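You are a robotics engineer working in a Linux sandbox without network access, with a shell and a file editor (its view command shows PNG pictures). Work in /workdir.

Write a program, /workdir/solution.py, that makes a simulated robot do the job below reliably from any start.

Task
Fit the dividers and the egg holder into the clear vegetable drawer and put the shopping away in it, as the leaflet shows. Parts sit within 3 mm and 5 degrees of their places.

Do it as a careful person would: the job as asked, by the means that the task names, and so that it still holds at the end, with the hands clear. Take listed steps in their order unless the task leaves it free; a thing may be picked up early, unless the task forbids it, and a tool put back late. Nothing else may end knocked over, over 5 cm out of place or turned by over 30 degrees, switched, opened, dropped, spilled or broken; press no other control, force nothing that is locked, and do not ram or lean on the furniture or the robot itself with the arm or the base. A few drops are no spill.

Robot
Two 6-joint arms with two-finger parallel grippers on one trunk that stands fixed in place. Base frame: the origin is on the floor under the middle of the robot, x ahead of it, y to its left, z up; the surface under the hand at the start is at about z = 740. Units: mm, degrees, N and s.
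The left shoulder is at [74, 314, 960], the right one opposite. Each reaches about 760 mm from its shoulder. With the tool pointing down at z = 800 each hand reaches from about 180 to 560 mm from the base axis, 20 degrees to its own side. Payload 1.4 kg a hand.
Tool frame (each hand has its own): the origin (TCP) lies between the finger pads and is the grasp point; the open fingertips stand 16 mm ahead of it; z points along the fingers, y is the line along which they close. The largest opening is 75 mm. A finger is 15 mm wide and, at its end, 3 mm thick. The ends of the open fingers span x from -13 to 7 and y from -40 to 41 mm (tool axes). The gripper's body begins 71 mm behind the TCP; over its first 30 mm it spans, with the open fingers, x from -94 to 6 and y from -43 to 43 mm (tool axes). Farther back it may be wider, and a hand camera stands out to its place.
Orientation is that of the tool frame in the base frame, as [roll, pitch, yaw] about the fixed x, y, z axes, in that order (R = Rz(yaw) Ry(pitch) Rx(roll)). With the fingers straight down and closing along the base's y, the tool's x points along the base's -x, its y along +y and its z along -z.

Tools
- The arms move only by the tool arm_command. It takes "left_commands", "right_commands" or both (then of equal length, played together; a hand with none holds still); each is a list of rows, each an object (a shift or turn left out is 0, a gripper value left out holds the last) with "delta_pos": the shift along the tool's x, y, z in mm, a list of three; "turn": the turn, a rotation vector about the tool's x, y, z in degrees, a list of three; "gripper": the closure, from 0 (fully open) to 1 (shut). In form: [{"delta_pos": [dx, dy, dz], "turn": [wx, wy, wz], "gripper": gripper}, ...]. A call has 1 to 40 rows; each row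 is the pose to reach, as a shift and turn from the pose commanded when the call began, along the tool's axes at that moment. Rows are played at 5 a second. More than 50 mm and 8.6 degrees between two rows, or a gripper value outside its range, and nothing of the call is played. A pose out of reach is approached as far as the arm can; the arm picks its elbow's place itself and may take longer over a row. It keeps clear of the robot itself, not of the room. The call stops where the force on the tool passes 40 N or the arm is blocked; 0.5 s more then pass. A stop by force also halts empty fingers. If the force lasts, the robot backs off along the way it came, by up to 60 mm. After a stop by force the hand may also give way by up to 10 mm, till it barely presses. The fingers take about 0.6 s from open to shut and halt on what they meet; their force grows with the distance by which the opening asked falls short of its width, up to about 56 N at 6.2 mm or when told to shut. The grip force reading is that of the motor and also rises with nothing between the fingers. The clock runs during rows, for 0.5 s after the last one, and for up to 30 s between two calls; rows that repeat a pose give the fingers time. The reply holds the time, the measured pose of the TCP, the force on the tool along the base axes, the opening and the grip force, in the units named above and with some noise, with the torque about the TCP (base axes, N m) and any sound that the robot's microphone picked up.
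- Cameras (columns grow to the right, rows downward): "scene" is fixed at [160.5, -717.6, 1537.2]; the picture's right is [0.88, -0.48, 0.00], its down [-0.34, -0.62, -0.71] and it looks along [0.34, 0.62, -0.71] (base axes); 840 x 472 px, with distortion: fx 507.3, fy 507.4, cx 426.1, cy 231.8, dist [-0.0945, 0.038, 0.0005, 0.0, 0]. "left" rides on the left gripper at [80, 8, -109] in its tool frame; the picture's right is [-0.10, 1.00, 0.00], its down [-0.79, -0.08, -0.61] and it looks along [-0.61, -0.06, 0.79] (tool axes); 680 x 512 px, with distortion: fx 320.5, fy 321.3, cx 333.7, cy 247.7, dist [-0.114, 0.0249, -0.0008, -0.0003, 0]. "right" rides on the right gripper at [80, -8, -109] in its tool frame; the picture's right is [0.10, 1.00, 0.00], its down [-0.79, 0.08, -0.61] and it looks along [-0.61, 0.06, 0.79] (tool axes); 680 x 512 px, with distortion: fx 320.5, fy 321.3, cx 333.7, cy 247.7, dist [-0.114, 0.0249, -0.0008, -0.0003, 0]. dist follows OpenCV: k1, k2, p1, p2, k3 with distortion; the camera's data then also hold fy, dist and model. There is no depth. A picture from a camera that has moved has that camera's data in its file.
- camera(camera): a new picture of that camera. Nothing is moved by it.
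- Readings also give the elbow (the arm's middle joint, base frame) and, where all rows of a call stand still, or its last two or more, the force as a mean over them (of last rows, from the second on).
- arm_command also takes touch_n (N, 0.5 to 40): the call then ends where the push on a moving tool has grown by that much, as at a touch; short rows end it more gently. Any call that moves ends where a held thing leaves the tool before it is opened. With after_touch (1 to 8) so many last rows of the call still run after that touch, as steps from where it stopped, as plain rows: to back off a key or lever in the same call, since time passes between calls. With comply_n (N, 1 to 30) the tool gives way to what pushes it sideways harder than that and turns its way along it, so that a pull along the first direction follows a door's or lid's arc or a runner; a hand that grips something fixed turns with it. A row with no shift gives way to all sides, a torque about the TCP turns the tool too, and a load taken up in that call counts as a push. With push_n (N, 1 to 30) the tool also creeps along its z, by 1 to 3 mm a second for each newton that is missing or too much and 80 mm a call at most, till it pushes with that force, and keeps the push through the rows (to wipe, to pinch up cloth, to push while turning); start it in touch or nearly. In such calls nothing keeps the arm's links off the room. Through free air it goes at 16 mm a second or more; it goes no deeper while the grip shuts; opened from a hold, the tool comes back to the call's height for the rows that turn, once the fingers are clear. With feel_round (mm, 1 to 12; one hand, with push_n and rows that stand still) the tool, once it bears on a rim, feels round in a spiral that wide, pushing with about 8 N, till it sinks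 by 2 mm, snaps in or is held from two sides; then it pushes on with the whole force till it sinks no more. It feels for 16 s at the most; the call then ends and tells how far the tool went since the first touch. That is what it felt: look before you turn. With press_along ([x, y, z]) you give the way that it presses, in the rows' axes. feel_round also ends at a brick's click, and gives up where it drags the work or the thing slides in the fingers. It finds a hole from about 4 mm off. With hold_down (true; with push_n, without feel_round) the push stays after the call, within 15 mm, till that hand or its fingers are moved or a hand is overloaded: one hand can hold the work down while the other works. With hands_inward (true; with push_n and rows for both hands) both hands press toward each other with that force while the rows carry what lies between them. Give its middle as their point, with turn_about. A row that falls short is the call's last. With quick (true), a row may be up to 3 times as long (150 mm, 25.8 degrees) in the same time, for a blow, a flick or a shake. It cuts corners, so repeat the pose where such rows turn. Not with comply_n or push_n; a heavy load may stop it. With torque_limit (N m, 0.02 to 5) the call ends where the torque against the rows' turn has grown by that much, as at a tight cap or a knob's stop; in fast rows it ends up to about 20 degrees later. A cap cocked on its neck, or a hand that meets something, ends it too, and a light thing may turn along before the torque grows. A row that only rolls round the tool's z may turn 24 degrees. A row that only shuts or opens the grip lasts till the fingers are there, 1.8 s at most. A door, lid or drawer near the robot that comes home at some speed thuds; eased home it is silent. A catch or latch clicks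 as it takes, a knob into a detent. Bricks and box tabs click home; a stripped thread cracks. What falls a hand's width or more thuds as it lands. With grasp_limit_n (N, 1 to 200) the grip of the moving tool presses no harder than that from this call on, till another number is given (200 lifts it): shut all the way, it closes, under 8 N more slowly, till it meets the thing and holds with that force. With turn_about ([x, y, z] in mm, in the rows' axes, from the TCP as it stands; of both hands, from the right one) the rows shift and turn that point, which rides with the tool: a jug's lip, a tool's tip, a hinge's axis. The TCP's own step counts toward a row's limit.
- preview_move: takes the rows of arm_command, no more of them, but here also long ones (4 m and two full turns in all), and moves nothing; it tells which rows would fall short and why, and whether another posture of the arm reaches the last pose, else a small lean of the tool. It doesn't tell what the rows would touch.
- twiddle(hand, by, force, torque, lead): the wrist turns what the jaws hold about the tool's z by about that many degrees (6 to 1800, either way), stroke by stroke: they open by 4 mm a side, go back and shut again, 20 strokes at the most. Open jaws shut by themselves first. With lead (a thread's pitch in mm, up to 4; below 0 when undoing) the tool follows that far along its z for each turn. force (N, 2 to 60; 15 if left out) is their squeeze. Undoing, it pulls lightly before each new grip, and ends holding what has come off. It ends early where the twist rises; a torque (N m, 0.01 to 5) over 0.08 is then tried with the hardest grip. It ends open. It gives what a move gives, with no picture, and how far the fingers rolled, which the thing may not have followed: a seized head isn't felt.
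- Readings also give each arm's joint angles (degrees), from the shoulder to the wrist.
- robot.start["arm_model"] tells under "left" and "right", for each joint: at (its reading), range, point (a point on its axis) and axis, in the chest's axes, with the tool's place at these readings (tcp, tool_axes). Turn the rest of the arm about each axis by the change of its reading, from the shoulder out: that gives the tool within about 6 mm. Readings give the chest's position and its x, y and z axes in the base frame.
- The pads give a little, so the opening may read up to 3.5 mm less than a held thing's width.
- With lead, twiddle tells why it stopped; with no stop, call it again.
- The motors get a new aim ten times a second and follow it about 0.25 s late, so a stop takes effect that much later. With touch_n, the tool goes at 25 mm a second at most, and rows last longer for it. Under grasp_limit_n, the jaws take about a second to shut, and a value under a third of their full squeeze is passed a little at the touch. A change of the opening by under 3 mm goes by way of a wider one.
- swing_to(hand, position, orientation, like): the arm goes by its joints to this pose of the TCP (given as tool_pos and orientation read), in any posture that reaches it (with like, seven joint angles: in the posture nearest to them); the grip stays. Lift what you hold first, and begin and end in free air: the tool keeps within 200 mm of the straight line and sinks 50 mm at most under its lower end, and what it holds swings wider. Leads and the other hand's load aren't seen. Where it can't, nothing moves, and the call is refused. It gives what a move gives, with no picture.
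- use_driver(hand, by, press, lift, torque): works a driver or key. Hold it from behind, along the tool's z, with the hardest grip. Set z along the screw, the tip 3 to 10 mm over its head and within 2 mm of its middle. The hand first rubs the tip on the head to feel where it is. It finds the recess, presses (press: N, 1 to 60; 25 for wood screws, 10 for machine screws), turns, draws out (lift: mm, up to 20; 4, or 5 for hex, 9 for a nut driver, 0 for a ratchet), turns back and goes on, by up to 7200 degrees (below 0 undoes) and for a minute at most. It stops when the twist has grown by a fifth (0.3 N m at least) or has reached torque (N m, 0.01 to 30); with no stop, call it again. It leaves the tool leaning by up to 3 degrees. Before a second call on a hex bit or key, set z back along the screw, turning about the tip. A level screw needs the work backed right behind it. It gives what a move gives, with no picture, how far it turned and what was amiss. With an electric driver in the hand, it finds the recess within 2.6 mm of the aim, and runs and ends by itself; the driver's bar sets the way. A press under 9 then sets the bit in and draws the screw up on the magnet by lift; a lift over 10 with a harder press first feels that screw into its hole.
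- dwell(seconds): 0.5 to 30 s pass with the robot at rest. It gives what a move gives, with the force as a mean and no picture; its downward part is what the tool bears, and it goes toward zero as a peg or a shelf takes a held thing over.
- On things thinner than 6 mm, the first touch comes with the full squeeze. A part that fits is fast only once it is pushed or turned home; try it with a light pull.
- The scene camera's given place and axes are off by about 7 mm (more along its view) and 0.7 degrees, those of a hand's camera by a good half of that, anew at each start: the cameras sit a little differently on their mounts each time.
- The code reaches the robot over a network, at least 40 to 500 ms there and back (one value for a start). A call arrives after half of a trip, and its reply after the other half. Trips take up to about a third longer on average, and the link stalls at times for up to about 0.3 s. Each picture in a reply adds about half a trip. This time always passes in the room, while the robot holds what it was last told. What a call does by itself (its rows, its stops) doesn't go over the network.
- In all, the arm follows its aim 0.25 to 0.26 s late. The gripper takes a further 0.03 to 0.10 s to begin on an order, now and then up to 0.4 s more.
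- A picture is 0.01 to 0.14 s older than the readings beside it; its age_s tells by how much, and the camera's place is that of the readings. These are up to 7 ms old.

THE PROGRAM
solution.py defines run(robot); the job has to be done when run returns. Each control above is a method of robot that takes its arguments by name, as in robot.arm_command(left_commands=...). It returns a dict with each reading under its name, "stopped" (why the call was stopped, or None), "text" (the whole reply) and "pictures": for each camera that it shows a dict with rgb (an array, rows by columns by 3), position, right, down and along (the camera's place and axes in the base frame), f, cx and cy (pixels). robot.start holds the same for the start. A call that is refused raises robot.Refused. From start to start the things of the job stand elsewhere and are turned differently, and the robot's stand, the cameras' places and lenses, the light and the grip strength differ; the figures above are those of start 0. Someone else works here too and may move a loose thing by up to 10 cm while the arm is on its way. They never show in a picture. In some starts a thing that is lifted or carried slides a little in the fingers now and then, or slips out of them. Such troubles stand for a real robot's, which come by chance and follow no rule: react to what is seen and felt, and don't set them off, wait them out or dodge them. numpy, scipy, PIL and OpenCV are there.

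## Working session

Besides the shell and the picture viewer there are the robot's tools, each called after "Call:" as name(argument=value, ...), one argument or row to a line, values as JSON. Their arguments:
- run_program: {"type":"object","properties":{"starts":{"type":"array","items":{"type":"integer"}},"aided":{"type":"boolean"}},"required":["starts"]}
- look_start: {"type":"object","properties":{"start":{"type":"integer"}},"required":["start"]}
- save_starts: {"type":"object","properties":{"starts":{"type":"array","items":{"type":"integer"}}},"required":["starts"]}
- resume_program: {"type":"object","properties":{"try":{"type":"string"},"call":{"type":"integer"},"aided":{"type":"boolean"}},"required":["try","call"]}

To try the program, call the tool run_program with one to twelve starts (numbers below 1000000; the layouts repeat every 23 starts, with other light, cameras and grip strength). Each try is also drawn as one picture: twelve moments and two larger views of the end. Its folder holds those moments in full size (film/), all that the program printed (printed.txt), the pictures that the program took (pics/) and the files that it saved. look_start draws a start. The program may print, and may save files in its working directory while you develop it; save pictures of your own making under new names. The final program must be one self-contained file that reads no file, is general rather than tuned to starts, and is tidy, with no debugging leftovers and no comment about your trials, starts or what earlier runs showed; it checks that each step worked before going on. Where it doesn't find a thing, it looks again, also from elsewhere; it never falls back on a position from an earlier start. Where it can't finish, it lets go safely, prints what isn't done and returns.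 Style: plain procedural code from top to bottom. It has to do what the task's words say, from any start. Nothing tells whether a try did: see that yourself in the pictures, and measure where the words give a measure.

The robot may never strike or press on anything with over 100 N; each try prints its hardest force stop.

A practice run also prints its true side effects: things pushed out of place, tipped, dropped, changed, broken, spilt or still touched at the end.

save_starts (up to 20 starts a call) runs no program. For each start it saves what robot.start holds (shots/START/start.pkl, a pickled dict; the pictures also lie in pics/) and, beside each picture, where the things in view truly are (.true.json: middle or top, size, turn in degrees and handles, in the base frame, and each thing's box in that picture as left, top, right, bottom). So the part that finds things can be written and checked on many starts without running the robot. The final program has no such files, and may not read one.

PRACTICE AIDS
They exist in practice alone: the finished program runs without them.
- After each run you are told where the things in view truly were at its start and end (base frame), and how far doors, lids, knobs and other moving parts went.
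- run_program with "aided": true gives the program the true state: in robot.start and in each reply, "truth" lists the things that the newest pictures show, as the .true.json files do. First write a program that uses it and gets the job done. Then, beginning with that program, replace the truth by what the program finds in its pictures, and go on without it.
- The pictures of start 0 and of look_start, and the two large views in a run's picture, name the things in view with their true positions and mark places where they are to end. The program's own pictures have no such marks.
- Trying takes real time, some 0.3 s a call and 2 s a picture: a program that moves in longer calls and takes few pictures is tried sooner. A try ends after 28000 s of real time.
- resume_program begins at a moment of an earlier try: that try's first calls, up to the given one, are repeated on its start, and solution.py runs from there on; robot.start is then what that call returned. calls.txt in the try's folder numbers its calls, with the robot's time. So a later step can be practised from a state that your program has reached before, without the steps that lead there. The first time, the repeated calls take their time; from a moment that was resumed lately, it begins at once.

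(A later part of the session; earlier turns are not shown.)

```bash
cd /workdir && cat dev/src/30_filter.py
```

```text
# ---------------------------------------------------------------- the filter
# Its state is the error of each arm's readings and a small shift and turn of each thing. A thing
# hangs on a parent (nothing, a hand or another thing); the cameras are things without a shape.

FILTER = {}
THINGS = {}
ARMS = {}

# An arm's errors: joint offsets, sag per N m, and a part that changes with the posture.
OFFSET, SAG, PLAY = slice(0, 6), slice(6, 12), slice(12, 18)
PLAY_SD = np.array([0.07, 0.06, 0.06, 0.1, 0.1, 0.1])
ARM_SD = np.r_[0.8, 0.8, 0.8, 3, 3, 3, 0, 0.04, 0.07, 0.25, 0.3, 0, PLAY_SD]
USUAL_SAG = np.array([0, 0.06, 0, 0.55, 0.95, 0])
PLAY_REACH = 25.0
# How far friction keeps each motor behind its aim, and backlash each joint behind its motor.
FRICTION_LAG = np.array([0.17, 0.45, 0.33, 0.28, 0.28, 0.3])
BACKLASH = np.array([0.1, 0.04, 0.03, 0.01, 0.08, 0.05])


def add_state(sd):
    """Adds independent values to the state; returns where they are."""
    count = len(FILTER['mean'])
    FILTER['mean'] = np.r_[FILTER['mean'], np.zeros(len(sd))]
    FILTER['cov'] = np.pad(FILTER['cov'], (0, len(sd)))
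    where = slice(count, count + len(sd))
    FILTER['cov'][where, where] = np.diag(np.square(sd))
    return where


def set_thing(name, parent, pose, sd):
    """Says anew where a thing is relative to its parent, and how surely (along its own axes)."""
    if name not in THINGS:
        THINGS[name] = dict(kind=KINDS.get(sort_of(name)), slot=add_state(np.zeros(6)))
    thing = THINGS[name]
    thing.update(parent=parent, base=pose)
    FILTER['mean'][thing['slot']] = 0
    FILTER['cov'][thing['slot']] = 0
    FILTER['cov'][:, thing['slot']] = 0
    loosen(name, sd)


def loosen(name, sd, frame=None):
    """The thing may have moved by about so much, along its own axes or those of a frame."""
    spread = np.diag(np.array(sd, float))
    if frame is not None:
        spread = np.linalg.solve(adjoint(where(name)), adjoint(frame) @ spread)
    slot = THINGS[name]['slot']
    FILTER['cov'][slot, slot] += spread @ spread.T


def reading_error(hand, q):
    """How far the joints stand from their readings, and the torque that makes them sag."""
    errors = FILTER['mean'][ARMS[hand]['slot']]
    torque = gravity_torque(hand, q, ARMS[hand]['load'])
    kept = np.exp(-norm(q - ARMS[hand]['joints']) / PLAY_REACH)[..., None]
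    return errors[OFFSET] + (USUAL_SAG + errors[SAG]) * torque + errors[PLAY] * kept, torque


def arm_base(hand):
    """Leads from where the arm is read to be to where its shoulder truly holds it."""
    return where(hand + ' shoulder') @ shift(*-SHOULDER[hand])


def true_tool(hand, q):
    return arm_base(hand) @ forward(hand, q + reading_error(hand, q)[0])


def joints_for(hand, tool):
    """Joint readings at which the tool truly has this pose (or these poses)."""
    true = backward(hand, inverse(arm_base(hand)) @ tool)
    return true - reading_error(hand, true - FILTER['mean'][ARMS[hand]['slot']][OFFSET])[0]


def take_reading(hand, tool):
    """Notes the joint angles that a reading of the tool's pose stands for."""
    arm = ARMS[hand]
    q = backward(hand, tool)
    if np.isfinite(q).all():
        advance_arm(hand, q - BACKLASH * np.clip(np.nan_to_num(backward(hand, arm['aim']) - q) / FRICTION_LAG, -1, 1))


def advance_arm(hand, q):
    """Brings the filter to a new posture of the arm; what was known of the old one fades."""
    arm = ARMS[hand]
    kept = np.exp(-norm(q - arm['joints']) / PLAY_REACH)
    play = np.arange(arm['slot'].start, arm['slot'].stop)[PLAY]
    FILTER['mean'][play] *= kept
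    FILTER['cov'][play] *= kept
    FILTER['cov'][:, play] *= kept
    FILTER['cov'][play, play] += (1 - kept ** 2) * PLAY_SD ** 2
    arm['joints'] = q


def locate(name, known=None):
    """The pose of a hand or thing in the base frame, and its twist for each value of the state."""
    known = {} if known is None else known
    if name in known:
        return known[name]
    pose, twist = np.eye(4), np.zeros((6, len(FILTER['mean'])))
    if name in ARMS:
        q = ARMS[name]['joints']
        error, torque = reading_error(name, q)
        links, axes = arm_links(name, q + error)
        pose, twist = locate(name + ' shoulder', known)
        links, twist = pose @ shift(*-SHOULDER[name]) @ np.array(links), twist.copy()
        joints = np.stack([adjoint(link)[:, 3:] @ axis for link, axis in zip(links, axes)], 1)
        twist[:, ARMS[name]['slot']] = np.c_[joints, joints * torque, joints]
        pose = links[-1]
    elif name is not None:
        thing = THINGS[name]
        pose, twist = locate(thing['parent'], known)
        pose, twist = pose @ thing['base'] @ from_six(FILTER['mean'][thing['slot']]), twist.copy()
        twist[:, thing['slot']] += adjoint(pose)
    known[name] = pose, twist
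    return known[name]


def where(name):
    return locate(name)[0]


def doubt(name, other):
    """Standard deviation of a thing's pose relative to another one, along its own axes."""
    pose, twist = locate(name)
    relative = np.linalg.solve(adjoint(pose), twist - locate(other)[1])
    return np.sqrt(np.diag(relative @ FILTER['cov'] @ relative.T).clip(0))


def hang_on(name, parent):
    """From now on the thing moves with another parent; what is known of its place is kept."""
    (pose, twist), (parent_pose, parent_twist) = locate(name), locate(parent)
    thing = THINGS[name]
    change = np.eye(len(FILTER['mean']))
    change[thing['slot']] = np.linalg.solve(adjoint(pose), twist - parent_twist)
    FILTER['cov'] = change @ FILTER['cov'] @ change.T
    FILTER['mean'][thing['slot']] = 0
    thing.update(parent=parent, base=inverse(parent_pose) @ pose)


def read_pose(reply, hand):
    pose = shift(*reply[hand + '_tool_pos'])
    pose[:3, :3] = Rotation.from_euler('xyz', reply[hand + '_orientation'], degrees=True).as_matrix()
    return pose


def picture_pose(picture):
    u, _, v = np.linalg.svd(np.array([picture['right'], picture['down'], picture['along']]).T)
    pose = shift(*picture['position'])
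    pose[:3, :3] = u @ v
    return pose


def start_filter(start):
    THINGS.clear()
    FILTER.update(mean=np.zeros(0), cov=np.zeros((0, 0)))
    set_thing('scene camera', None, picture_pose(start['pictures']['scene']), [5, 5, 9, 0.5, 0.5, 0.5])
    set_thing('stand', None, shift(60, 0, 960) @ spin(Y, -0.6), [8, 5, 3, 0.3, 0.5, 0.3])
    for hand, side in SIDE.items():
        tool = read_pose(start, hand)
        q = backward(hand, tool)
        set_thing(hand + ' shoulder', 'stand', shift(0, 300 * side, 0), [3, 3, 2, 0.2, 0.2, 0])
        ARMS[hand] = dict(slot=add_state(ARM_SD), joints=q, aim=tool, droop=np.zeros(6), way=np.zeros(6),
                          opening=start[hand + '_grip_width'], holds=None, load=0.0)
        set_thing(hand + ' camera', hand, inverse(tool) @ picture_pose(start['pictures'][hand]), [3, 3, 5.5, 0.3, 0.3, 0.3])
        set_thing(hand + ' fingers', hand, np.eye(4), np.zeros(6))
        THINGS[hand + ' fingers']['kind'] = KINDS['fingers']
```

```bash
cd /workdir && cat dev/src/40_vision.py
```

```text
# ---------------------------------------------------------------- seeing

RANDOM = np.random.default_rng(0)


def project(view, points):
    """Pixels of points given in the camera's frame; those that it can't see land far outside."""
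    lens = view['picture']
    k1, k2, p1, p2, k3 = lens['dist']
    depth = np.maximum(points[..., 2], 1e-3)
    x, y = points[..., 0] / depth, points[..., 1] / depth
    seen = (x * x + y * y < 3.5) & (depth > 15)
    x, y = np.where(seen, x, -2.5), np.where(seen, y, -2.5)
    r = x * x + y * y
    bulge = 1 + r * (k1 + r * (k2 + r * k3))
    column = lens['f'] * (x * bulge + 2 * p1 * x * y + p2 * (r + 2 * x * x)) + lens['cx']
    row = lens['fy'] * (y * bulge + p1 * (r + 2 * y * y) + 2 * p2 * x * y) + lens['cy']
    return np.where(seen[..., None], np.stack([column, row], -1), -999.0)


def pixel(image, at):
    """Nearest pixels; outside the picture, those of its border."""
    height, width = image.shape[:2]
    return image[np.clip(at[..., 1] + 0.5, 0, height - 1).astype(int), np.clip(at[..., 0] + 0.5, 0, width - 1).astype(int)]


def colour_match(colours, which):
    ranges = COLOUR_RANGE[np.asarray(which, int)]
    excess = np.maximum(np.maximum(ranges[..., 0] - colours, colours - ranges[..., 1]), 0) / COLOUR_SOFT
    return np.exp(-0.5 * (excess ** 2).sum(-1))


def mask_robot(view):
    """Marks the border of the picture and the pixels that the robot may cover."""
    mask = np.zeros(view['colour'].shape[:2], np.uint8)
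    cv2.rectangle(mask, (0, 0), (mask.shape[1] - 1, mask.shape[0] - 1), 1, 5)
    to_camera = inverse(where(view['camera']))
    for hand, arm in ARMS.items():
        balls = hand_balls(arm['opening'])
        points = carry(to_camera @ where(hand), balls[:, :3])
        for finger in np.split(points[:2 * len(FINGER_POINTS)], 2):
            for low, high in ((-15, 17), (-33, -13), (-70, -29)):
                at = project(view, finger[(FINGER_POINTS[:, 2] > low) & (FINGER_POINTS[:, 2] < high)])
                if (at > -999).all():
                    hull = cv2.convexHull(at.round().astype(np.int32))
                    cv2.fillConvexPoly(mask, hull, 1)
                    cv2.polylines(mask, [hull], True, 1, int(2 + 5 * view['picture']['f'] / norm(finger[0])))
        links = arm_balls(hand, arm['joints'])
        points = np.vstack([points[-len(BODY_BALLS):], carry(to_camera, links[:, :3])])
        for at, point, radius in zip(project(view, points), points, np.r_[BODY_BALLS[:, 3], links[:, 3]]):
            if at[0] > -999 and point[2] > 2 * radius:
                cv2.circle(mask, tuple(at.astype(int).tolist()), int((radius + 4) * view['picture']['f'] / point[2]), 1, -1)
    view['masked'] = mask > 0


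def make_view(camera, picture):
    """Prepares a picture: its colours relative to the table's wood, and what the robot hides."""
    if camera in ARMS:
        take_reading(camera, picture_pose(picture) @ inverse(THINGS[camera + ' camera']['base']))
    rgb = cv2.GaussianBlur(picture['rgb'].astype(np.float32), (0, 0), 0.8) + 6
    red, green, blue = np.moveaxis(np.log(rgb), -1, 0)
    colour = np.dstack([(red + green + blue) / 3, red - blue, green - (red + blue) / 2])
    view = dict(camera=camera + ' camera', picture=picture, colour=colour,
                arms=postures(), pose=where(camera + ' camera'))
    mask_robot(view)
    table = np.stack(grid(span(240, 820, 8), span(-720, 650, 8), [TABLE_Z]), -1)
    at = project(view, carry(inverse(where(view['camera'])), table))
    at = at[~pixel(view['masked'], at)]
    sample = pixel(colour, at)
    at = at[(abs(sample[:, 1] - 0.65) < 0.3) & (abs(sample[:, 2] - 0.03) < 0.09)]
    lens = THINGS[view['camera']]
    if len(at) > 30:
        lens['wood'] = np.median(pixel(colour, at), 0), np.median(pixel(rgb, at), 0)
    wood_colour, wood_rgb = lens.get('wood', (np.float32([4.1, 0.6, 0.03]), np.float32([80, 62, 45])))
    view.update(colour=colour - wood_colour, light=rgb / wood_rgb)
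    return view


def postures():
    return {hand: (arm['joints'], arm['opening']) for hand, arm in ARMS.items()}


def return_to(arms):
    """Sets the filter's arms to postures that they once had."""
    for hand, (q, opening) in arms.items():
        advance_arm(hand, q)
        ARMS[hand]['opening'] = opening


def outline(view, kind, poses):
    """Outline samples of a kind at a stack of poses in the camera's frame.

    Returns for each sample: its pose's number, its edge, the outward way in the thing's frame,
    the pixel, the outward way in the picture, and pixels per mm."""
    edges = kind['edges']
    eyes = inverse(poses)[:, :3, 3]
    first = eyes @ edges[:, 3:6].T - (edges[:, :3] * edges[:, 3:6]).sum(1)
    second = eyes @ edges[:, 6:9].T - (edges[:, :3] * edges[:, 6:9]).sum(1)
    which, k = np.nonzero((first * second < 0) & ((first > 0) | (edges[:, 10] == 0)))
    edges = edges[k]
    outward = unit(edges[:, 3:6] * abs(second[which, k, None]) + edges[:, 6:9] * abs(first[which, k, None]))
    edges[:, :3] += edges[:, 11:12] * outward
    axes = poses[which, :3, :3]
    point = np.einsum('nij,nj->ni', axes, edges[:, :3]) + poses[which, :3, 3]
    way = np.einsum('nij,nj->ni', axes, outward)
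    at = project(view, point)
    tangent = unit(project(view, point + 0.2 * unit(np.cross(point, way))) - at)
    normal = np.c_[tangent[:, 1], -tangent[:, 0]]
    scale = ((project(view, point + 0.2 * way) - at) * normal).sum(1) / 0.2
    return which, edges, outward, at, normal, scale


def room_solids(names, known=None):
    """The solids of these things: for each the pose of its middle in the base frame, and its row."""
    poses, rows = [np.zeros((0, 4, 4))], [np.zeros((0, 8))]
    for name in names:
        solids = THINGS[name]['kind']['solids']
        poses.append(locate(name, known)[0] @ shift(*solids[:, :3].T))
        rows.append(solids)
    return np.concatenate(poses), np.concatenate(rows)


def hidden(points, eye, solids):
    """Which of the points have a solid between them and the eye."""
    poses, rows = solids
    to_solid = inverse(poses)
    start = carry(to_solid, points)
    way = carry(to_solid, eye[None]) - start + 1e-9
    ends = np.stack([(sign * (rows[:, None, 3:6] + 0.5) - start) / way for sign in (-1, 1)])
    enter, leave = np.maximum(ends.min(0).max(-1), 1.5 / norm(way)), np.minimum(ends.max(0).min(-1), 1)
    s, k = np.nonzero(enter < leave)
    share = enter[s, k] + (leave - enter)[s, k] * np.array([[0.25], [0.5], [0.75]])
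    inside = solid_distance(rows[s], start[s, k] + share[..., None] * way[s, k]).min(0) < 0.5
    return np.isin(np.arange(len(points)), k[inside])


def edge_candidates(view, at, normal, colours, reach, masked):
    """The likeliest edges along each sample's normal: their offsets (pixels) and weights."""
    steps = np.arange(-reach - 3, reach + 4)
    line = at[:, None] + steps[:, None] * normal[:, None]
    profile = 0
    for aside in (-1.5, 0, 1.5):
        spots = (line + aside * normal[:, None, ::-1] * (1, -1)).astype(np.float32)
        profile = profile + cv2.remap(view['light'], spots[..., 0], spots[..., 1], cv2.INTER_LINEAR,
                                      borderMode=cv2.BORDER_REPLICATE) / 3
    slope = norm(profile[:, 4:-2] - profile[:, 2:-4])
    before, middle, after = slope[:, :-2], slope[:, 1:-1], slope[:, 2:]
    offset = steps[4:-4] + np.clip((before - after) / (2 * (before - 2 * middle + after) - 1e-9), -0.5, 0.5)
    match = colour_match(pixel(view['colour'], line), colours[:, None])
    inner, outer = np.maximum(match[:, 1:-7], match[:, 2:-6]), match[:, 7:-1]
    contrast = middle / norm(profile[:, 4:-4])
    weight = contrast ** 2 / (contrast ** 2 + 0.04 ** 2) * inner * (1 - 0.4 * outer)
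    weight *= (middle > before) & (middle >= after) & ~(masked & pixel(view['masked'], line[:, 4:-4]))
    best = np.argsort(-weight, 1)[:, :4]
    return np.take_along_axis(offset, best, 1), np.take_along_axis(weight, best, 1)


def fit_outline(view, kind, camera, pose, solids, mean, cov):
    """Fits a kind's outline to a picture, given a prior on the shift and turn from its pose.

    Returns None where too little of it is in sight."""
    start = pose @ from_six(mean)
    _, edges, outward, at, normal, scale = outline(view, kind, (inverse(camera) @ start)[None])
    masked = kind is not KINDS['fingers']
    keep = np.flatnonzero(~pixel(view['masked'], at) if masked else at[:, 0] > 0)
    cells = np.c_[at[keep] // 5, normal[keep] > 0]
    keep = keep[np.unique(cells, axis=0, return_index=True)[1]]
    keep = keep[~hidden(carry(start, edges[keep, :3]), camera[:3, 3], solids)]
    if len(keep) < 8:
        return None
    edges, outward, at, normal, scale = (a[keep] for a in (edges, outward, at, normal, scale))
    rate = scale[:, None] * np.c_[outward, np.radians(np.cross(edges[:, :3], outward))]
    spread = np.percentile(np.sqrt(((rate @ cov) * rate).sum(1).clip(0)), 90)
    offset, weight = edge_candidates(view, at, normal, edges[:, 9], int(np.clip(2.5 * spread + 5, 6, 60)), masked)
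    noise = np.hypot(0.5, 0.2 * scale)
    values, vectors = np.linalg.eigh(cov)
    root = vectors * np.sqrt(values.clip(0))
    white = rate @ root

    def closeness(guess, blur):
        miss = (offset - (guess @ white.T)[..., None]) / np.hypot(noise, blur)[:, None]
        return weight * np.exp(-0.5 * miss ** 2)

    def merit(guess, blur):
        return np.log(closeness(guess, blur).max(-1) + 0.2).sum(-1) - (guess ** 2).sum(-1)

    guesses, width = np.zeros((1, 6)), 1.3
    while spread * width > 1.5:
        drawn = guesses[RANDOM.integers(len(guesses), size=400)] + RANDOM.normal(size=(400, 6)) * width
        drawn, width = np.vstack([guesses, drawn]), width / 2
        guesses = drawn[np.argsort(-merit(drawn, spread * width * 0.7))[:12]]
    for blur in (1.5, 1.0, 0.7, 0.5, 0.3, 0, 0):
        close = closeness(guesses, blur)
        share = close / (close.sum(-1, keepdims=True) + 0.08) / (noise ** 2 + blur ** 2)[:, None] / 3
        normal_matrix = np.einsum('gn,ni,nj->gij', share.sum(-1), white, white) + np.eye(6)
        guesses = np.linalg.solve(normal_matrix, ((share * offset).sum(-1) @ white)[..., None])[..., 0]
    best = np.argmax(merit(guesses, 0))
    information = rate.T @ (share[best].sum(-1)[:, None] * rate)
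    return dict(count=len(keep), support=closeness(guesses[best], 1.0).max(-1).mean(), surprise=norm(guesses[best]),
                change=root @ guesses[best], information=information,
                pull=rate.T @ (share[best] * offset).sum(-1) + information @ mean,
                DEBUG=(edges, outward, at, normal, scale, offset, close[best], rate))


def shaped_things():
    return [name for name, thing in THINGS.items() if thing['kind'] and thing['kind'] is not KINDS['fingers']
            and not thing.get('lost')]


def track(view):
    """Updates the filter from a picture. Returns the fit of each thing that should be in sight."""
    now = postures()
    return_to(view['arms'])
    hand = THINGS[view['camera']]['parent']
    names = sorted((name for name in shaped_things() if name != 'rack'), key=lambda name: -THINGS[name]['kind']['size'])
    if hand and ARMS[hand]['opening'] > FULL_OPEN - 0.6:
        names.insert(0, hand + ' fingers')
    prior_mean, prior_cov = FILTER['mean'].copy(), FILTER['cov'].copy()
    for _ in range(3):
        mask_robot(view)
        known, fits = {}, {}
        camera, camera_twist = locate(view['camera'], known)
        mean, cov = prior_mean.copy(), prior_cov.copy()
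        for name in names:
            pose, twist = locate(name, known)
            kind = THINGS[name]['kind']
            relative = np.linalg.solve(adjoint(pose), twist - camera_twist)
            expected, shared = relative @ (mean - FILTER['mean']), cov @ relative.T
            others = [other for other in shaped_things() if other != name and kind is not KINDS['fingers']]
            fit = fit_outline(view, kind, camera, pose, room_solids(others, known), expected, relative @ shared)
            if fit is None:
                continue
            fits[name] = fit
            fit['good'] = fit['support'] > 0.4 and fit['surprise'] < 6
            if fit['good']:
                floor = np.diag(np.square([0.25] * 3 + [np.degrees(0.25 / kind['size'])] * 3))
                soften = inverse(np.eye(6) + fit['information'] @ floor)
                information, pull = soften @ fit['information'], soften @ fit['pull']
                gain = shared @ inverse(np.eye(6) + information @ relative @ shared)
                mean = mean + gain @ (pull - information @ expected)
                cov = cov - gain @ information @ shared.T
        FILTER.update(mean=mean, cov=(cov + cov.T) / 2)
        view['pose'] = where(view['camera'])
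        if norm(to_six(inverse(camera) @ view['pose']) * (1, 1, 1, 4, 4, 4)) < 4:
            break
    return_to(now)
    return fits


def edge_maps(view):
    """How much each pixel looks like an edge, for eight ways of its normal."""
    if 'edge maps' not in view:
        light = cv2.GaussianBlur(view['light'], (0, 0), 1.0)
        across, down = (cv2.Sobel(light, -1, *way) / 4 / norm(light)[..., None] for way in ((1, 0), (0, 1)))
        slopes = np.array([np.minimum(norm(across * np.cos(a) + down * np.sin(a)), 0.1) for a in np.arange(8) * np.pi / 8])
        ridges = np.maximum(slopes - np.roll(slopes, 4, 0), 0).astype(np.float32) * 10
        view['edge maps'] = np.dstack([cv2.GaussianBlur(cv2.dilate(ridge, np.ones((3, 3))), (0, 0), 1.5) for ridge in ridges])
    return view['edge maps']


def colour_score(view, kind, poses):
    """For poses in the camera's frame: the summed match of the spots in sight, and their number."""
    at = project(view, carry(poses, kind['spots'][:, :3]))
    seen = ~pixel(view['masked'], at)
    return (colour_match(pixel(view['colour'], at), kind['spots'][:, 3]) * seen).sum(1), seen.sum(1)


def outline_score(view, kind, poses):
    """The same for the outline."""
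    total, count = np.zeros(len(poses)), np.zeros(len(poses))
    sparse = dict(edges=kind['edges'][np.random.default_rng(0).permutation(len(kind['edges']))[:450]])
    for start in range(0, len(poses), 500):
        which, edges, _, at, normal, _ = outline(view, sparse, poses[start:start + 500])
        seen = ~pixel(view['masked'], at)
        which, edges, at, normal = which[seen] + start, edges[seen], at[seen], normal[seen]
        way = np.round(np.arctan2(normal[:, 1], normal[:, 0]) * 8 / np.pi).astype(int) % 8
        score = pixel(edge_maps(view), at)[np.arange(len(at)), way]
        score *= colour_match(pixel(view['colour'], at - 4 * normal), edges[:, 9])
        total += np.bincount(which, score, len(poses))
        count += np.bincount(which, minlength=len(poses))
    return total, count


def pooled(scorer, views, kind, poses, slack):
    """A score's mean over all that the pictures show of each pose; slack favours what is well seen."""
    sums = np.zeros((2, len(poses)))
    for view in views:
        to_camera = inverse(view['pose'])
        middles = carry(to_camera, poses[:, :3, 3])
        margin = kind['size'] * view['picture']['f'] / norm(middles)[:, None]
        at = project(view, middles)
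        near = ((at > -margin) & (at < view['masked'].shape[::-1] + margin)).all(1)
        near &= norm(middles) < 1.9 * view['picture']['f'] + kind['size'] + 3000 * (view['camera'] == 'scene camera')
        if near.any():
            sums[:, near] += scorer(view, kind, to_camera @ poses[near])
    return sums[0] / (sums[1] + slack)


def on_table(x, y, yaw=0.0):
    return shift(x, y, TABLE_Z) @ spin(Z, yaw)


def propose(views, kind, places, yaws, wanted):
    """The likeliest poses of a kind, well apart from each other, among these places and turns."""
    middle = dict(spots=kind['spots'][:1], size=0)
    places = places[pooled(colour_score, views, middle, places, 0.3) > 0.25]
    poses = (places[:, None] @ spin(Z, yaws)).reshape(-1, 4, 4)
    if len(poses) == 0:
        return []
    colour = pooled(colour_score, views, kind, poses, 0.3 * len(kind['spots']))
    best = np.argsort(-colour)[:1500]
    best = best[colour[best] >= 0.4 * colour.max()]
    poses, score = poses[best], pooled(outline_score, views, kind, poses[best], 25) * colour[best]
    chosen = []
    while len(chosen) < wanted and score.max() > 0.02:
        chosen.append(poses[np.argmax(score)])
        score[norm(poses[:, :3, 3] - chosen[-1][:3, 3]) < 20] = 0
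    return chosen


def confirm(views, kind, pose, solids):
    """How well the pictures bear out a kind at about this pose, from 0 to 1."""
    cov = np.diag(np.square([3, 3, 1.5, 0.4, 0.4, 3 if kind['period'] else 0.01]))
    fits = [(view, fit_outline(view, kind, view['pose'], pose, solids, np.zeros(6), cov)) for view in views]
    fits = [(view, fit) for view, fit in fits if fit]
    if not fits:
        return 0.0
    support = sum(fit['support'] * fit['count'] for _, fit in fits) / (sum(fit['count'] for _, fit in fits) + 10)
    return support * np.sqrt(pooled(colour_score, [view for view, _ in fits], kind, pose[None], 0.1)[0])


def distance_to(solids, points):
    """Distance from each point to the nearest solid."""
    poses, rows = solids
    return solid_distance(rows[:, None], carry(inverse(poses), points)).min(0, initial=999)


def free_places(leave_out=()):
    """Places all over the table on which no known thing stands."""
    places = on_table(*grid(span(230, 830, 5), span(-740, 660, 5)))
    solids = room_solids([name for name in shaped_things() if name not in leave_out])
    return places[distance_to(solids, places[:, :3, 3] + 8 * Z) > 12]


def find(names, views, places, yaws=None):
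    """Looks for things of one kind at these places; returns the names of those that it found."""
    kind = KINDS[sort_of(names[0])]
    yaws = np.arange(0, kind['period'] or 1, 8.0) if yaws is None else np.array(yaws)
    solids = room_solids([name for name in shaped_things() if name not in names])
    core = kind['solids'][:1, :3] + Z
    scored = [(confirm(views, kind, pose, solids), pose) for pose in propose(views, kind, places, yaws, len(names) + 4)]
    found = []
    DEBUG(names[0], ' '.join('%.2f(%d,%d,%d)' % (score, *pose[:2, 3], heading(pose)) for score, pose in scored))
    for score, pose in sorted(scored, key=lambda pair: -pair[0]):
        if score > 0.3 and len(found) < len(names) and distance_to(room_solids(found), carry(pose, core))[0] > 12:
            found.append(names[len(found)])
            set_thing(found[-1], None, pose, [5, 5, 0.3, 0, 0, 4 if kind['period'] else 0])
    return found
```

```bash
cd /workdir && cat dev/src/50_plan.py dev/src/55_places.py
```

```text
# ---------------------------------------------------------------- planning

def grip_style(spots, depths, leans, force, mass):
    """spots: where the fingers may close on it (x, z), how wide it is there, and the cost of that.
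    depths: how far ahead of the tool's origin they may touch it. leans: of the closing line."""
    return dict(spots=np.array(spots, float), depths=depths, leans=leans, force=force, mass=mass)


GRIPS = {
    'long divider': grip_style([(x, 60, 4, (x / 40) ** 2) for x in span(-120, 120, 10)], [0, 4], [0], 200, 0.1),
    'short divider': grip_style([(x, 58, 4, (x / 10) ** 2) for x in (0, -12, 12)], [0, 5], [0], 200, 0.02),
    'cross divider': grip_style([(x, 58, 4, (x / 20) ** 2) for x in (0, -15, 15, -30, 30)], [0], [0], 200, 0.04),
    'egg holder': grip_style([(x, 42, 3.4, (x / 8) ** 2) for x in (0, -7, 7)], [0, 4, 8], [0], 200, 0.03),
    'egg': grip_style([(0, 25, 43, 0), (-3, 30, 43, 4), (-7, 35, 43, 12)], [2, 6, 9], [0, -6, 6, -12, 12, -18, 18], 10, 0.06),
    'mandarin': grip_style([(0, 21, 52, 0), (0, 26, 52, 0.5), (-8, 29, 52, 8), (-17, 32, 52, 16)], [2, 8], [0, -7, 7, -14, 14], 6, 0.08),
    'rice cake': grip_style([(x, 21, 50, (x / 12) ** 2) for x in (0, -12, 12)], [2, 6, 10], [0], 6, 0.22),
    'radish': grip_style([(x, 25, 52, ((x - 3) / 12) ** 2) for x in (3, -9, 15)], [2, 6, 10], [0, -12, 12], 20, 0.3),
    'bottle': grip_style([(0, 42, 38.4, 0), (0, 68, 26, 0.5)], [2, 6, 10], [0], 15, 0.08),
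}


def turns_of(name):
    """The turns about its z that leave a thing looking the same, as a column of poses."""
    return spin(Z, np.arange(0, 360, THINGS[name]['kind']['period'] or 10.0))[:, None]


def grasps_of(name):
    """Ways to hold a thing: tool poses in its frame, by turn and style, with each style's width and cost."""
    grip, period = GRIPS[sort_of(name)], THINGS[name]['kind']['period']
    spot, depth, lean, tilt, turn = grid(range(len(grip['spots'])), grip['depths'], grip['leans'], span(-45, 70, 5),
                                         [0, 180] if period == 360 else [0])
    x, z, width, cost = grip['spots'][spot.astype(int)].T
    styles = shift(x, 0, z) @ spin(Z, turn) @ spin(X, lean) @ spin(-Y, tilt) @ DOWN @ shift(2, 0, -depth)
    cost = cost + (depth / 7) ** 2 + (lean / 14) ** 2 + ((tilt - 10) / 40) ** 2
    aloft = shift(0, 0, 2 * TABLE_Z)
    solids = THINGS[name]['kind']['solids']
    itself = aloft @ shift(*solids[:, :3].T), solids
    for across in np.unique(width):
        shut, ajar = (clearance(aloft @ styles[width == across], hand_balls(across + gap), itself) for gap in (2, 14))
        cost[width == across] += np.where(shut > 0.5, tight(ajar), np.inf)
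    able = np.isfinite(cost)
    return turns_of(name) @ styles[able], width[able], cost[able]


def obstacles(*leave_out):
    return room_solids([name for name in shaped_things() if name not in leave_out and THINGS[name]['parent'] not in ARMS])


def clearance(poses, balls, solids, enough=12.0):
    """For each pose of a set of balls: how far they stay from the table and the solids."""
    points = carry(poses, balls[..., :3])
    radii = np.broadcast_to(balls[..., 3], points.shape[:2])
    least = np.minimum((points[..., 2] - radii).min(1) - TABLE_Z, enough)
    owner, points, radii = np.indices(radii.shape)[0].ravel(), points.reshape(-1, 3), radii.ravel()
    order = np.argsort(points[:, 2] - radii)
    owner, points, radii = owner[order], points[order], radii[order]
    lowest, middle, half = points[:, 2] - radii, (points.max(0) + points.min(0)) / 2, np.ptp(points, axis=0) / 2
    for pose, row in zip(*solids):
        extent = abs(pose[:3, :3]) @ row[3:6] + enough
        if (abs(pose[:3, 3] - middle) < half + extent + radii.max()).all():
            near = np.flatnonzero(abs(points[:np.searchsorted(lowest, pose[2, 3] + extent[2]), 0] - pose[0, 3])
                                  < extent[0] + radii.max())
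            near = near[abs(points[near, 1] - pose[1, 3]) < extent[1] + radii[near]]
            np.minimum.at(least, owner[near], solid_distance(row, (points[near] - pose[:3, 3]) @ pose[:3, :3]) - radii[near])
    return least


def thing_balls(name):
    edges = THINGS[name]['kind']['edges']
    cells = np.unique(edges[:, :3] // 6, axis=0, return_index=True)[1]
    return np.c_[edges[cells, :3], np.zeros(len(cells))]


def tight(room):
    """The cost of having only so many millimetres, or degrees of a joint, to spare."""
    return np.where(room > 0.3, 14 * np.exp(-np.maximum(room, 0) / 1.6), np.inf)


def finger_way(tool):
    """The way up that slides the open fingers along what is between them."""
    closing = tool[..., :3, 1]
    return unit(Z - closing[..., 2:] * closing)


def level_above(name, pose):
    """The height at which a thing's underside is clear of all that is near this pose."""
    poses, rows = obstacles(name, 'leaflet')
    near = solid_distance(rows, carry(inverse(poses), pose[None, :3, 3])[:, 0]) < THINGS[name]['kind']['size'] + 70
    return max((poses[near, 2, 3] + rows[near, 5]).max(initial=0) + 8, pose[2, 3] + 45)


def hand_cost(hand, tools, openings, solids, lift, limit):
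    """What it costs to have the hand at each pose and to lift it from there; infinite from the limit on."""
    cost = np.full(len(tools), np.inf)
    able = np.flatnonzero(joint_room(backward(hand, tools)) > -8)
    room = [joint_room(joints_for(hand, moved(tools[able], up * Z))) for up in (0, lift[able, None])]
    cost[able] = tight(np.minimum(*room) / 1.5)
    for opening in np.unique(openings):
        balls = hand_balls(opening)
        for some in (balls[::7], balls):
            able = np.flatnonzero((cost < limit) & (openings == opening))
            if len(able):
                extra = tight(clearance(tools[able], some, solids))
                cost[able] += extra if some is balls else np.where(cost[able] + extra < limit[able], 0, np.inf)
    return np.where(cost < limit, cost, np.inf)


def plan_release(name, hand, held, widths, costs, goals, limit):
    """The cheapest goal, turn and style in which to let go of a thing, as their numbers, with the cost."""
    releases = where(goals['parent']) @ goals['releases']
    before = goals['costs'][:, None, None] + np.zeros((len(held), 1)) + costs
    order, around, best = np.argsort(before, None), obstacles(name), None
    level = level_above(name, where(goals['parent']) @ goals['rests'][0])
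    for start in range(0, len(order), 4000):
        some = order[start:start + 4000]
        some = some[before.flat[some] < limit]
        if len(some) == 0:
            break
        goal, turn, style = np.unravel_index(some, before.shape)
        total = before.flat[some] + hand_cost(hand, releases[goal] @ held[turn, style], widths[style] + 4, around,
                                              level - releases[goal, 2, 3], limit - before.flat[some])
        k = np.argmin(total)
        if total[k] < limit:
            limit, best = total[k], (goal[k], turn[k], style[k])
    return best, limit


def plan_move(name, goals, limit):
    """The cheapest way for either hand to take a thing to one of the goals, or None."""
    held, widths, costs = grasps_of(name)
    pose, plan = where(name), None
    tools = (pose @ held).reshape(-1, 4, 4)
    lift = np.full(len(tools), level_above(name, pose) - pose[2, 3])
    for hand in sorted(ARMS, key=lambda hand: norm(SHOULDER[hand] - pose[:3, 3])):
        picks = hand_cost(hand, tools, np.tile(widths + 8, len(held)), obstacles(name), lift,
                          np.tile(limit - costs, len(held))).reshape(held.shape[:2])
        best, limit = plan_release(name, hand, held, widths, picks.min(0) + costs, goals, limit)
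        if best:
            style = best[2]
            plan = dict(hand=hand, grasp=held[np.argmin(picks[:, style]), style], width=widths[style], cost=limit)
            DEBUG(plan.update(best=best, held=held[best[1:]], parts=(costs[style], picks[:, style].min(), goals['costs'][best[0]])))
    return plan


def best_opening(name, tool, width, least):
    """The opening that leaves the fingers as much room outside as inside."""
    gaps = span(least, min(FULL_OPEN - width, 24), 1.5)
    room = np.array([clearance(tool[None], hand_balls(width + gap)[:-len(BODY_BALLS)], obstacles(name))[0] for gap in gaps])
    return width + gaps[np.argmax(np.minimum(room + 1, gaps / 2) + gaps / 100)]


def robot_balls(hand, q=None):
    """A whole arm and its hand as balls in the base frame, for one posture or a stack."""
    q = ARMS[hand]['joints'] if q is None else q
    balls = hand_balls(ARMS[hand]['opening'])
    balls = np.vstack([balls[:-len(BODY_BALLS):8] + (0, 0, 0, 4), BODY_BALLS[::2] + (0, 0, 0, 3), BODY_BALLS[-2:]])
    held = ARMS[hand]['holds']
    if held:
        carried = thing_balls(held)[::2]
        balls = np.vstack([balls, np.c_[carry(inverse(where(hand)) @ where(held), carried[:, :3]), carried[:, 3] + 2]])
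    points = carry(true_tool(hand, q), balls[:, :3])
    return np.concatenate([np.concatenate([points, np.broadcast_to(balls[:, 3:], points.shape[:-1] + (1,))], -1),
                           arm_balls(hand, q)], -2)


def free_room(hand, q, others):
    """For a stack of postures: the room to the table, the things and other balls (the other arm)."""
    balls = robot_balls(hand, q)
    room = clearance(np.tile(np.eye(4), (len(q), 1, 1)), balls, obstacles(), 40)
    for other in others[::2]:
        room = np.minimum(room, (norm(balls[..., :3] - other[:3]) - balls[..., 3]).min(1) - other[3] - 15)
    return room


def between(hand, start, end, step):
    """Joint angles after start up to end, with the tool moving at most step mm and step / 5 degrees."""
    tools = forward(hand, np.linspace(start, end, 11))
    six = to_six(inverse(tools[:-1]) @ tools[1:])
    longest = 10 * max(norm(six[:, :3]).max(), 5 * norm(six[:, 3:]).max())
    return np.linspace(start, end, int(longest / step) + 2)[1:]


def ways_up(hand, q):
    """The posture itself and postures above it, some drawn toward the shoulder."""
    tool = true_tool(hand, q)
    inward = unit((SHOULDER[hand] - tool[:3, 3]) * (1, 1, 0))
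    up, back = grid([40, 90, 150, 220], [0, 40, 100, 180])
    raised = joints_for(hand, moved(tool, up[:, None] * Z + back[:, None] * inward))
    return np.vstack([q, raised[joint_room(raised) > 2]])


def route(hand, end):
    """Joint angles to pass on a short free way to a posture; None where there is none."""
    start, others = ARMS[hand]['joints'], robot_balls(OTHER[hand])
    ends = true_tool(hand, np.array([start, end]))[:, :3, 3]
    at_ends = free_room(hand, np.array([start, end]), others)
    checked = {}

    def shortfall(a, b):
        if (key := (a.tobytes(), b.tobytes())) not in checked:
            q = between(hand, a, b, 15)
            wanted = (np.minimum(at_ends, 10) - 2 + 0.25 * norm(true_tool(hand, q)[:, None, :3, 3] - ends)).min(1)
            checked[key] = (np.minimum(wanted, 25) - free_room(hand, q, others)).max()
        return checked[key]

    paths = [np.array([start, a, b, end]) for a in ways_up(hand, start) for b in ways_up(hand, end)]
    paths.sort(key=lambda path: norm(np.diff(path, axis=0) * (1, 1, 1, 0.5, 0.3, 0.2)).sum())
    for slack in (0, 6):
        for path in paths:
            if all(shortfall(path[k], path[k + 1]) <= slack for k in (0, 2, 1)):
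                return path[1:]
    return None


def viewpoint(hand, point, distance, others, turn=0.0, face=None):
    """A posture from which the hand's camera sees a point from about that far, or None.
    turn: how far to the side of the line from the shoulder it should look.
    face: the normal of a plate that it should not see edge on."""
    radial = np.degrees(np.arctan2(*(point - SHOULDER[hand])[1::-1]))
    far, steep, aside = grid(distance * np.array([0.85, 1, 1.2, 1.45, 1.8]), span(6, 62, 8), span(-75, 75, 15))
    camera = (inverse(where(hand)) @ where(hand + ' camera'))[:3, 3]
    eyes = point - far[:, None] * pointing(radial + aside, steep)[:, :3, 2]
    q = joints_for(hand, moved(pointing(radial + aside, steep - 17) @ shift(*-camera), eyes))
    cost = 8 * abs(np.log(far / distance)) + ((steep - 28) / 20) ** 2 + ((aside - turn) / 40) ** 2 + tight(joint_room(q) / 3 - 1)
    if face is not None:
        cost += 20 * np.maximum(0.55 - abs(unit(eyes - point) @ face), 0)
    best = np.argsort(cost)[:250]
    best = best[np.isfinite(cost[best])]
    if len(best) == 0:
        return None
    sight = unit(eyes[best] - point)
    blocked = clearance(np.eye(4)[None].repeat(len(best), 0), np.concatenate(
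        [point + sight[:, None] * span(45, 150, 3)[:, None], np.zeros((len(best), 36, 1))], -1), obstacles()) < 0
    cost = cost[best] + 3 * blocked + tight(free_room(hand, q[best], others) / 3 - 6)
    return q[best[np.argmin(cost)]] if np.isfinite(cost.min()) else None
# ---------------------------------------------------------------- where the leaflet puts things
# In the drawer's frame. The long divider runs across it; two cross dividers part the front into
# three compartments and the short one parts the back into two.

FLOOR, INNER_X, INNER_Y = 3.0, 117.0, 187.0
FRONT, BACK = (LONG_SLOT - 2 - INNER_X) / 2, (LONG_SLOT + 2 + INNER_X) / 2
OUTER_BAY = (CROSS_SLOT + 2 + INNER_Y) / 2
EGG_SEAT = 11.0
# Each compartment's middle, half its size, the turn of what lies in it, and their spots from the middle.
BAYS = {
    'mandarin': ((FRONT, 0), (78, 60), 0, list(zip(*grid([38, -38], [29, -29])))),
    'rice cake': ((FRONT, -OUTER_BAY), (78, 61), 0, [(0, -29), (0, 29)]),
    'radish': ((BACK, (INNER_Y + SHORT_SLOT + 2) / 2), (36, 118), -90, [(0, 0)]),
    'bottle': ((BACK, (SHORT_SLOT - 2 - INNER_Y) / 2), (36, 67), 0, [(0, -31), (0, 31)]),
}
# How each may be let go of where the fingers have no room: shifts along x and y, heights and rolls.
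LEEWAY = {
    'mandarin': ([0, -4, 4], [0], [0, 5, 10], [0]),
    'rice cake': ([0], span(-12, 12, 3), span(0, 40, 5), span(-24, 24, 8)),
    'radish': ([0, -3, 3], [0, -10, 10], span(0, 55, 5), span(-36, 36, 12)),
    'bottle': ([0, -5, 5], [0, -4, 4], [0], [0]),
}


def relative(name, parent):
    return inverse(where(parent)) @ where(name)


def seats_of(name):
    """The poses in which things of this sort are to end, and the thing whose frame they are in."""
    sort = sort_of(name)
    if sort == 'long divider':
        return 'drawer', (shift(LONG_SLOT, 0, FLOOR) @ spin(Z, 90.0))[None]
    if sort in ('short divider', 'cross divider'):
        side, slots = (1, [SHORT_SLOT]) if sort == 'short divider' else (-1, [CROSS_SLOT, -CROSS_SLOT])
        seats = []
        for slot in slots:
            at_wall = np.array([side * INNER_X, slot])
            at_long = carry(relative('long divider', 'drawer'), np.array([[slot, -2 * side, 0]]))[0, :2]
            turn = np.degrees(np.arctan2(*(side * (at_wall - at_long))[::-1]))
            seats.append(shift(*(at_wall + at_long) / 2, FLOOR) @ spin(Z, turn))
        return 'drawer', np.array(seats)
    if sort == 'egg holder':
        return 'drawer', shift(FRONT, OUTER_BAY, FLOOR)[None]
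    if sort == 'egg':
        return 'egg holder', shift(*np.array(HOLDER_HOLES).T, EGG_SEAT)
    middle, _, turn, spots = BAYS[sort]
    return 'drawer', shift(*(middle + np.array(spots)).T, FLOOR) @ spin(Z, turn)


def in_place(name):
    """Whether a thing is known to sit where the leaflet shows it."""
    if name not in shaped_things() or THINGS[name]['parent'] in ARMS:
        return False
    sort, period = sort_of(name), THINGS[name]['kind']['period']
    parent, seats = seats_of(name)
    pose = relative(name, parent)
    off = inverse(seats[np.argmin(norm(seats[:, :3, 3] - pose[:3, 3]))]) @ pose
    turned = abs((heading(off) + period / 2) % period - period / 2) if period else 0
    if sort == 'egg':
        return norm(off[:3, 3] + 10 * off[:3, 2] - 10 * Z) < 5 and slant(off) < 15
    if sort in BAYS:
        middle, half = BAYS[sort][:2]
        body = carry(pose, THINGS[name]['kind']['solids'][:1, :3])[0]
        low = body[2] < FLOOR + THINGS[name]['kind']['solids'][0, 2] + 9
        return (abs(body[:2] - middle) < half).all() and low and turned < 20 and (sort != 'bottle' or slant(off) < 12)
    return norm(off[:3, 3]) < 2.8 and max(turned, slant(off)) < 3


def goals_of(name):
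    """Where a thing may be let go of, where it then comes to rest, and what each choice costs."""
    sort = sort_of(name)
    parent, seats = seats_of(name)
    free = np.ones(len(seats), bool)
    for other in shaped_things():
        if other != name and sort_of(other) == sort and in_place(other):
            free[np.argmin(np.where(free, norm(seats[:, :3, 3] - relative(other, parent)[:3, 3]), np.inf))] = False
    if sort == 'egg' and (free & (seats[:, 0, 3] == 0)).any():
        free &= seats[:, 0, 3] == 0
    seats = seats[free][:1] if sort == 'rice cake' else seats[free]
    if sort == 'egg':
        seat, up = grid(range(len(seats)), [1.5, 4])
        rests = seats[seat.astype(int)]
        return dict(parent=parent, rests=rests, releases=moved(rests, up[:, None] * Z), costs=(up - 1.5) / 1.5)
    if sort not in LEEWAY:
        return dict(parent=parent, rests=seats, releases=seats, costs=np.zeros(len(seats)))
    seat, x, y, up, roll = grid(range(len(seats)), *LEEWAY[sort])
    rests, balls, axis = shift(x, y, 0) @ seats[seat.astype(int)], thing_balls(name), THINGS[name]['kind']['solids'][0, 2]
    releases = rests @ shift(0, 0, axis) @ spin(X, roll) @ shift(0, 0, -axis)
    lowest = carry(releases, balls[:, :3])[..., 2].min(1)
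    releases = moved(releases, (lowest[np.argmin(abs(roll))] - lowest + up + 1.2)[:, None] * Z)
    room = [clearance(where(parent) @ moved(poses, 8 * Z), balls, obstacles(name)) for poses in (releases, rests)]
    costs = tight(np.minimum(room[0] + 1, room[1] + 4)) + (x * x + y * y) / 50 + up / 5 + (roll / 18) ** 2
    return dict(parent=parent, rests=rests, releases=releases, costs=costs)


def stopovers(name):
    """Goals on the table, or in the carton, from which the thing can be taken anew with a better grip."""
    parent, seats = seats_of(name)
    target = (where(parent) @ seats)[:, :3, 3].mean(0)
    if sort_of(name) == 'egg' and 'carton' in shaped_things():
        rests = where('carton') @ shift(*np.array(CARTON_HOLES).T, EGG_SEAT)
        room = clearance(rests, thing_balls(name), obstacles(name, 'carton'), 40) + 20
    else:
        x, y, yaw = grid(span(270, 720, 25), span(-620, 560, 25), span(-90, 90, 45) if THINGS[name]['kind']['period'] else [0])
        rests = on_table(x, y, yaw)
        room = clearance(moved(rests, 100 * Z), thing_balls(name)[::4], (moved(obstacles(name)[0], 100 * Z), obstacles(name)[1]), 40)
    shoulder = min(SHOULDER.values(), key=lambda shoulder: norm(shoulder - target))
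    reach = norm((rests[:, :3, 3] - shoulder)[:, :2])
    costs = tight(room / 4 - 3) + ((reach - 400) / 90) ** 2 + np.where(norm(rests[:, :3, 3] - where(name)[:3, 3]) < 30, np.inf, 0)
    best = np.argsort(costs)[:40]
    return dict(parent=None, rests=rests[best], releases=moved(rests[best], 1.2 * Z), costs=costs[best])
```

```bash
cd /workdir && cat dev/src/60_motion.py dev/src/70_survey.py
```

```text
# ---------------------------------------------------------------- moving

class Setback(Exception):
    """A step did not work out."""


def note(reply):
    for hand, arm in ARMS.items():
        take_reading(hand, read_pose(reply, hand))
        arm['opening'] = reply[hand + '_grip_width']


def play(robot, hand, tools, gripper=None, **options):
    """Sends poses, as they are to be commanded, to one arm."""
    arm = ARMS[hand]
    rows = [dict(delta_pos=six[:3].tolist(), turn=six[3:].tolist()) for six in to_six(inverse(arm['aim']) @ tools)]
    if gripper is not None:
        rows = [dict(row, gripper=gripper) for row in rows]
    reply = robot.arm_command(**{hand + '_commands': rows}, **options)
    arm['aim'] = tools[-1]
    DEBUG_PLAY(hand, tools, gripper, options, reply)
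    if reply['stopped']:
        arm['aim'] = read_pose(reply, hand)
        note(reply)
        resync(robot, hand)
        raise Setback('the %s arm stopped: %s' % (hand, reply['stopped']))
    note(reply)


def follow(robot, hand, path, step):
    """Moves through joint angles. Each motor's aim leads by what friction and the load hold back."""
    arm = ARMS[hand]
    rows, last = [backward(hand, arm['aim'])], arm['joints']
    for q in path:
        arm['way'] = np.where(abs(q - last) > 0.03, np.sign(q - last), arm['way'])
        aim = q + arm['droop'] + (FRICTION_LAG + BACKLASH) * arm['way']
        rows.extend(between(hand, rows[-1], np.clip(aim, JOINT_LOW + (0, 0, 16, 0, 0, 0), JOINT_HIGH), step))
        last = q
    eased = [rows[-1] + share * (rows[-2] - rows[-1]) for share in (0.4, 0.1, 0, 0)]
    tools = forward(hand, np.array(rows[1:-1] + eased))
    for start in range(0, len(tools), 16):
        play(robot, hand, tools[start:start + 16])
    DEBUG_MOVE(hand, path, step)


def travel(robot, hand, q):
    """Goes to a posture through free air."""
    path = route(hand, q)
    if path is None:
        raise Setback('no free way for the %s arm' % hand)
    follow(robot, hand, path, 28 if ARMS[hand]['holds'] else 40)


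def miss(hand, tool):
    """How far the hand is from a pose, in mm; a degree counts as two."""
    return norm(to_six(inverse(tool) @ where(hand)) * (1, 1, 1, 2, 2, 2))


def glide(robot, hand, tool, step=12.0):
    """Moves the hand straight to a pose."""
    start = where(hand)
    six = to_six(inverse(start) @ tool)
    shares = np.linspace(0, 1, int(max(norm(six[:3]), 5 * norm(six[3:])) / step) + 2)[1:]
    path = joints_for(hand, start @ np.array([from_six(share * six) for share in shares]))
    if not np.isfinite(path).all():
        raise Setback('out of reach for the %s arm' % hand)
    follow(robot, hand, path, step + 10)
    return path[-1]


def settle(robot, hand, tool, tolerance, step=12.0):
    """Glides to a pose in free air and corrects till the readings agree with it."""
    for _ in range(3):
        q = glide(robot, hand, tool, step)
        ARMS[hand]['droop'] += 0.6 * np.clip(q - ARMS[hand]['joints'], -0.4, 0.4)
        if miss(hand, tool) < tolerance:
            break


def set_fingers(robot, hand, opening, force=200):
    """Opens or shuts the fingers and waits till they stand still."""
    for _ in range(4):
        before = ARMS[hand]['opening']
        play(robot, hand, np.array([ARMS[hand]['aim']] * 2), 1 - opening / FULL_OPEN, grasp_limit_n=force)
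        if min(abs(ARMS[hand]['opening'] - before), abs(ARMS[hand]['opening'] - opening)) < 0.4:
            break


def resync(robot, hand):
    """After a stop the commanded pose is unknown; this sets it to where the arm stands."""
    arm = ARMS[hand]
    angles = Rotation.from_matrix(arm['aim'][:3, :3]).as_euler('xyz', degrees=True)
    try:
        note(robot.swing_to(hand=hand, position=arm['aim'][:3, 3].tolist(), orientation=angles.tolist()))
    except robot.Refused:
        pass
    arm['way'] = np.zeros(6)


def park(robot, hand):
    q = joints_for(hand, moved(pointing(70.0 * SIDE[hand], 15.0), (150, 560 * SIDE[hand], 1020)))
    if norm(q - ARMS[hand]['joints']) > 10:
        travel(robot, hand, q)


def take_view(robot, camera):
    reply = robot.camera(camera=camera)
    view = make_view(camera, reply['pictures'][camera])
    DEBUG_VIEW(view, reply)
    return view


def look(robot, camera, name=None, unsure=None):
    """Takes a picture into the filter; tells whether it bears out the named thing.
    If at first it doesn't, the thing is allowed to be off by what unsure adds to its doubt."""
    view = take_view(robot, camera)
    fits = track(view)
    if unsure and name in fits and not fits[name]['good']:
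        loosen(name, *unsure)
        fits = track(view)
    DEBUG_FITS(view, fits, [name, 'drawer'])
    return name in fits and fits[name]['good']
# ---------------------------------------------------------------- finding everything

SHOPPING = {'egg': 6, 'mandarin': 4, 'rice cake': 2, 'radish': 1, 'bottle': 2}
# Where the left hand looks at the table from (x, y, z, azimuth, tilt); the right one mirrors it.
LOOKOUTS = [(300, 560, 980, 15, 0), (300, 260, 980, 0, 0), (340, 60, 1000, -25, 10), (480, 90, 1020, -25, 24),
            (470, 120, 980, -75, 22), (540, 360, 1000, 0, 25), (400, 400, 980, 10, 10), (460, 500, 1000, 45, 18)]


def all_named(sort):
    return ['%s %d' % (sort, k + 1) for k in range(SHOPPING[sort])]


def sweep(robot, hand):
    """Pictures of this hand's half of the table."""
    views = []
    for x, y, z, azimuth, tilt in np.array(LOOKOUTS, float):
        travel(robot, hand, joints_for(hand, moved(pointing(azimuth * SIDE[hand], tilt), (x, y * SIDE[hand], z))))
        views.append(take_view(robot, hand))
    park(robot, hand)
    return views


def survey(robot):
    """Finds the things, and with them the errors of the cameras and arms."""
    overview = [make_view('scene', robot.start['pictures']['scene'])]
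    for hand in ARMS:
        park(robot, hand)
    overview.append(take_view(robot, 'scene'))
    views = sweep(robot, 'left') + sweep(robot, 'right')
    find(['drawer'], overview, on_table(*grid(span(400, 640, 6), span(-280, 200, 6))), span(-20, 20, 2.5))
    loosen('drawer', [8, 8, 0, 0, 0, 0])
    for view in overview + views:
        fits = track(view)
        DEBUG_FITS(view, fits)
    x, y = where('drawer')[:2, 3]
    find(['leaflet'], views, on_table(*grid(x + span(150, 280, 5), y + span(-130, 80, 6))), span(-14, 14, 2))
    find(['rack'], views, on_table(*grid(span(230, 450, 4), span(-300, 220, 8))), 90 + span(-15, 15, 1.5))
    for name, (x, y) in RACK_PLACES.items():
        set_thing(name, 'rack', shift(x, y, RACK_FLOOR), [1.5, 0.7, 0.3, 1, 0.2, 0.3])
    for names in (['egg holder'], ['carton'], *map(all_named, ['radish', 'rice cake', 'bottle', 'mandarin'])):
        find(names, views, free_places())
    for view in views:
        track(view)
    find(all_named('egg'), views, np.vstack([free_places(), where('carton') @ shift(*np.array(CARTON_HOLES).T, 11)]))
    for view in views:
        fits = track(view)
        DEBUG_FITS(view, fits)


def haunts(name, points, radius):
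    """Where a lost thing may stand: within a radius of some points, and in the seats made for it."""
    parent, seats = seats_of(name)
    seats = where(parent) @ seats
    if name in RACK_PLACES:
        return np.vstack([seats, where('rack') @ shift(RACK_PLACES[name][0] + span(-20, 20, 4), RACK_PLACES[name][1], RACK_FLOOR)])
    floor = where('drawer') @ shift(*grid(span(-100, 100, 5), span(-170, 170, 5)), FLOOR)
    places = [free_places([name]), floor, seats]
    if sort_of(name) == 'egg':
        places.append(where('carton') @ shift(*np.array(CARTON_HOLES).T, EGG_SEAT))
    places = np.vstack(places)
    return places[(norm(places[:, None, :2, 3] - points[:, :2]) < radius).any(1)]


def seek(robot, name):
    """Looks for a lost thing where it was, then from other sides, then all over the table."""
    thing = THINGS[name]
    points = np.array([where(name)[:3, 3], thing.get('taken from', where(name))[:3, 3]])
    points[:, 2] = TABLE_Z + 25
    points = points[:1] if norm(points[0] - points[1]) < 100 else points[::-1]
    views, yaws = [], [0.0] if name in RACK_PLACES else None
    for turn in (0, 50, -50, None):
        for point in points if turn is not None else ():
            hand = min(ARMS, key=lambda hand: norm(SHOULDER[hand] - point))
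            park(robot, OTHER[hand])
            q = viewpoint(hand, point, 330, robot_balls(OTHER[hand]), turn)
            if q is not None:
                travel(robot, hand, q)
                set_fingers(robot, hand, FULL_OPEN)
                views.append(take_view(robot, hand))
                track(views[-1])
        if turn is None:
            for hand in ARMS:
                park(robot, OTHER[hand])
                views += sweep(robot, hand)
            for view in views:
                track(view)
        if views and find([name], views, haunts(name, points, 999 if turn is None else 170), yaws):
            thing['lost'] = False
            loosen(name, [0, 0, 1, 1, 1, 0])
            for view in views:
                fits = track(view)
                DEBUG_FITS(view, fits, [name])
            if (abs(relative(name, 'drawer')[:2, 3]) < (INNER_X, INNER_Y)).all():
                hang_on(name, 'drawer')
            return
```

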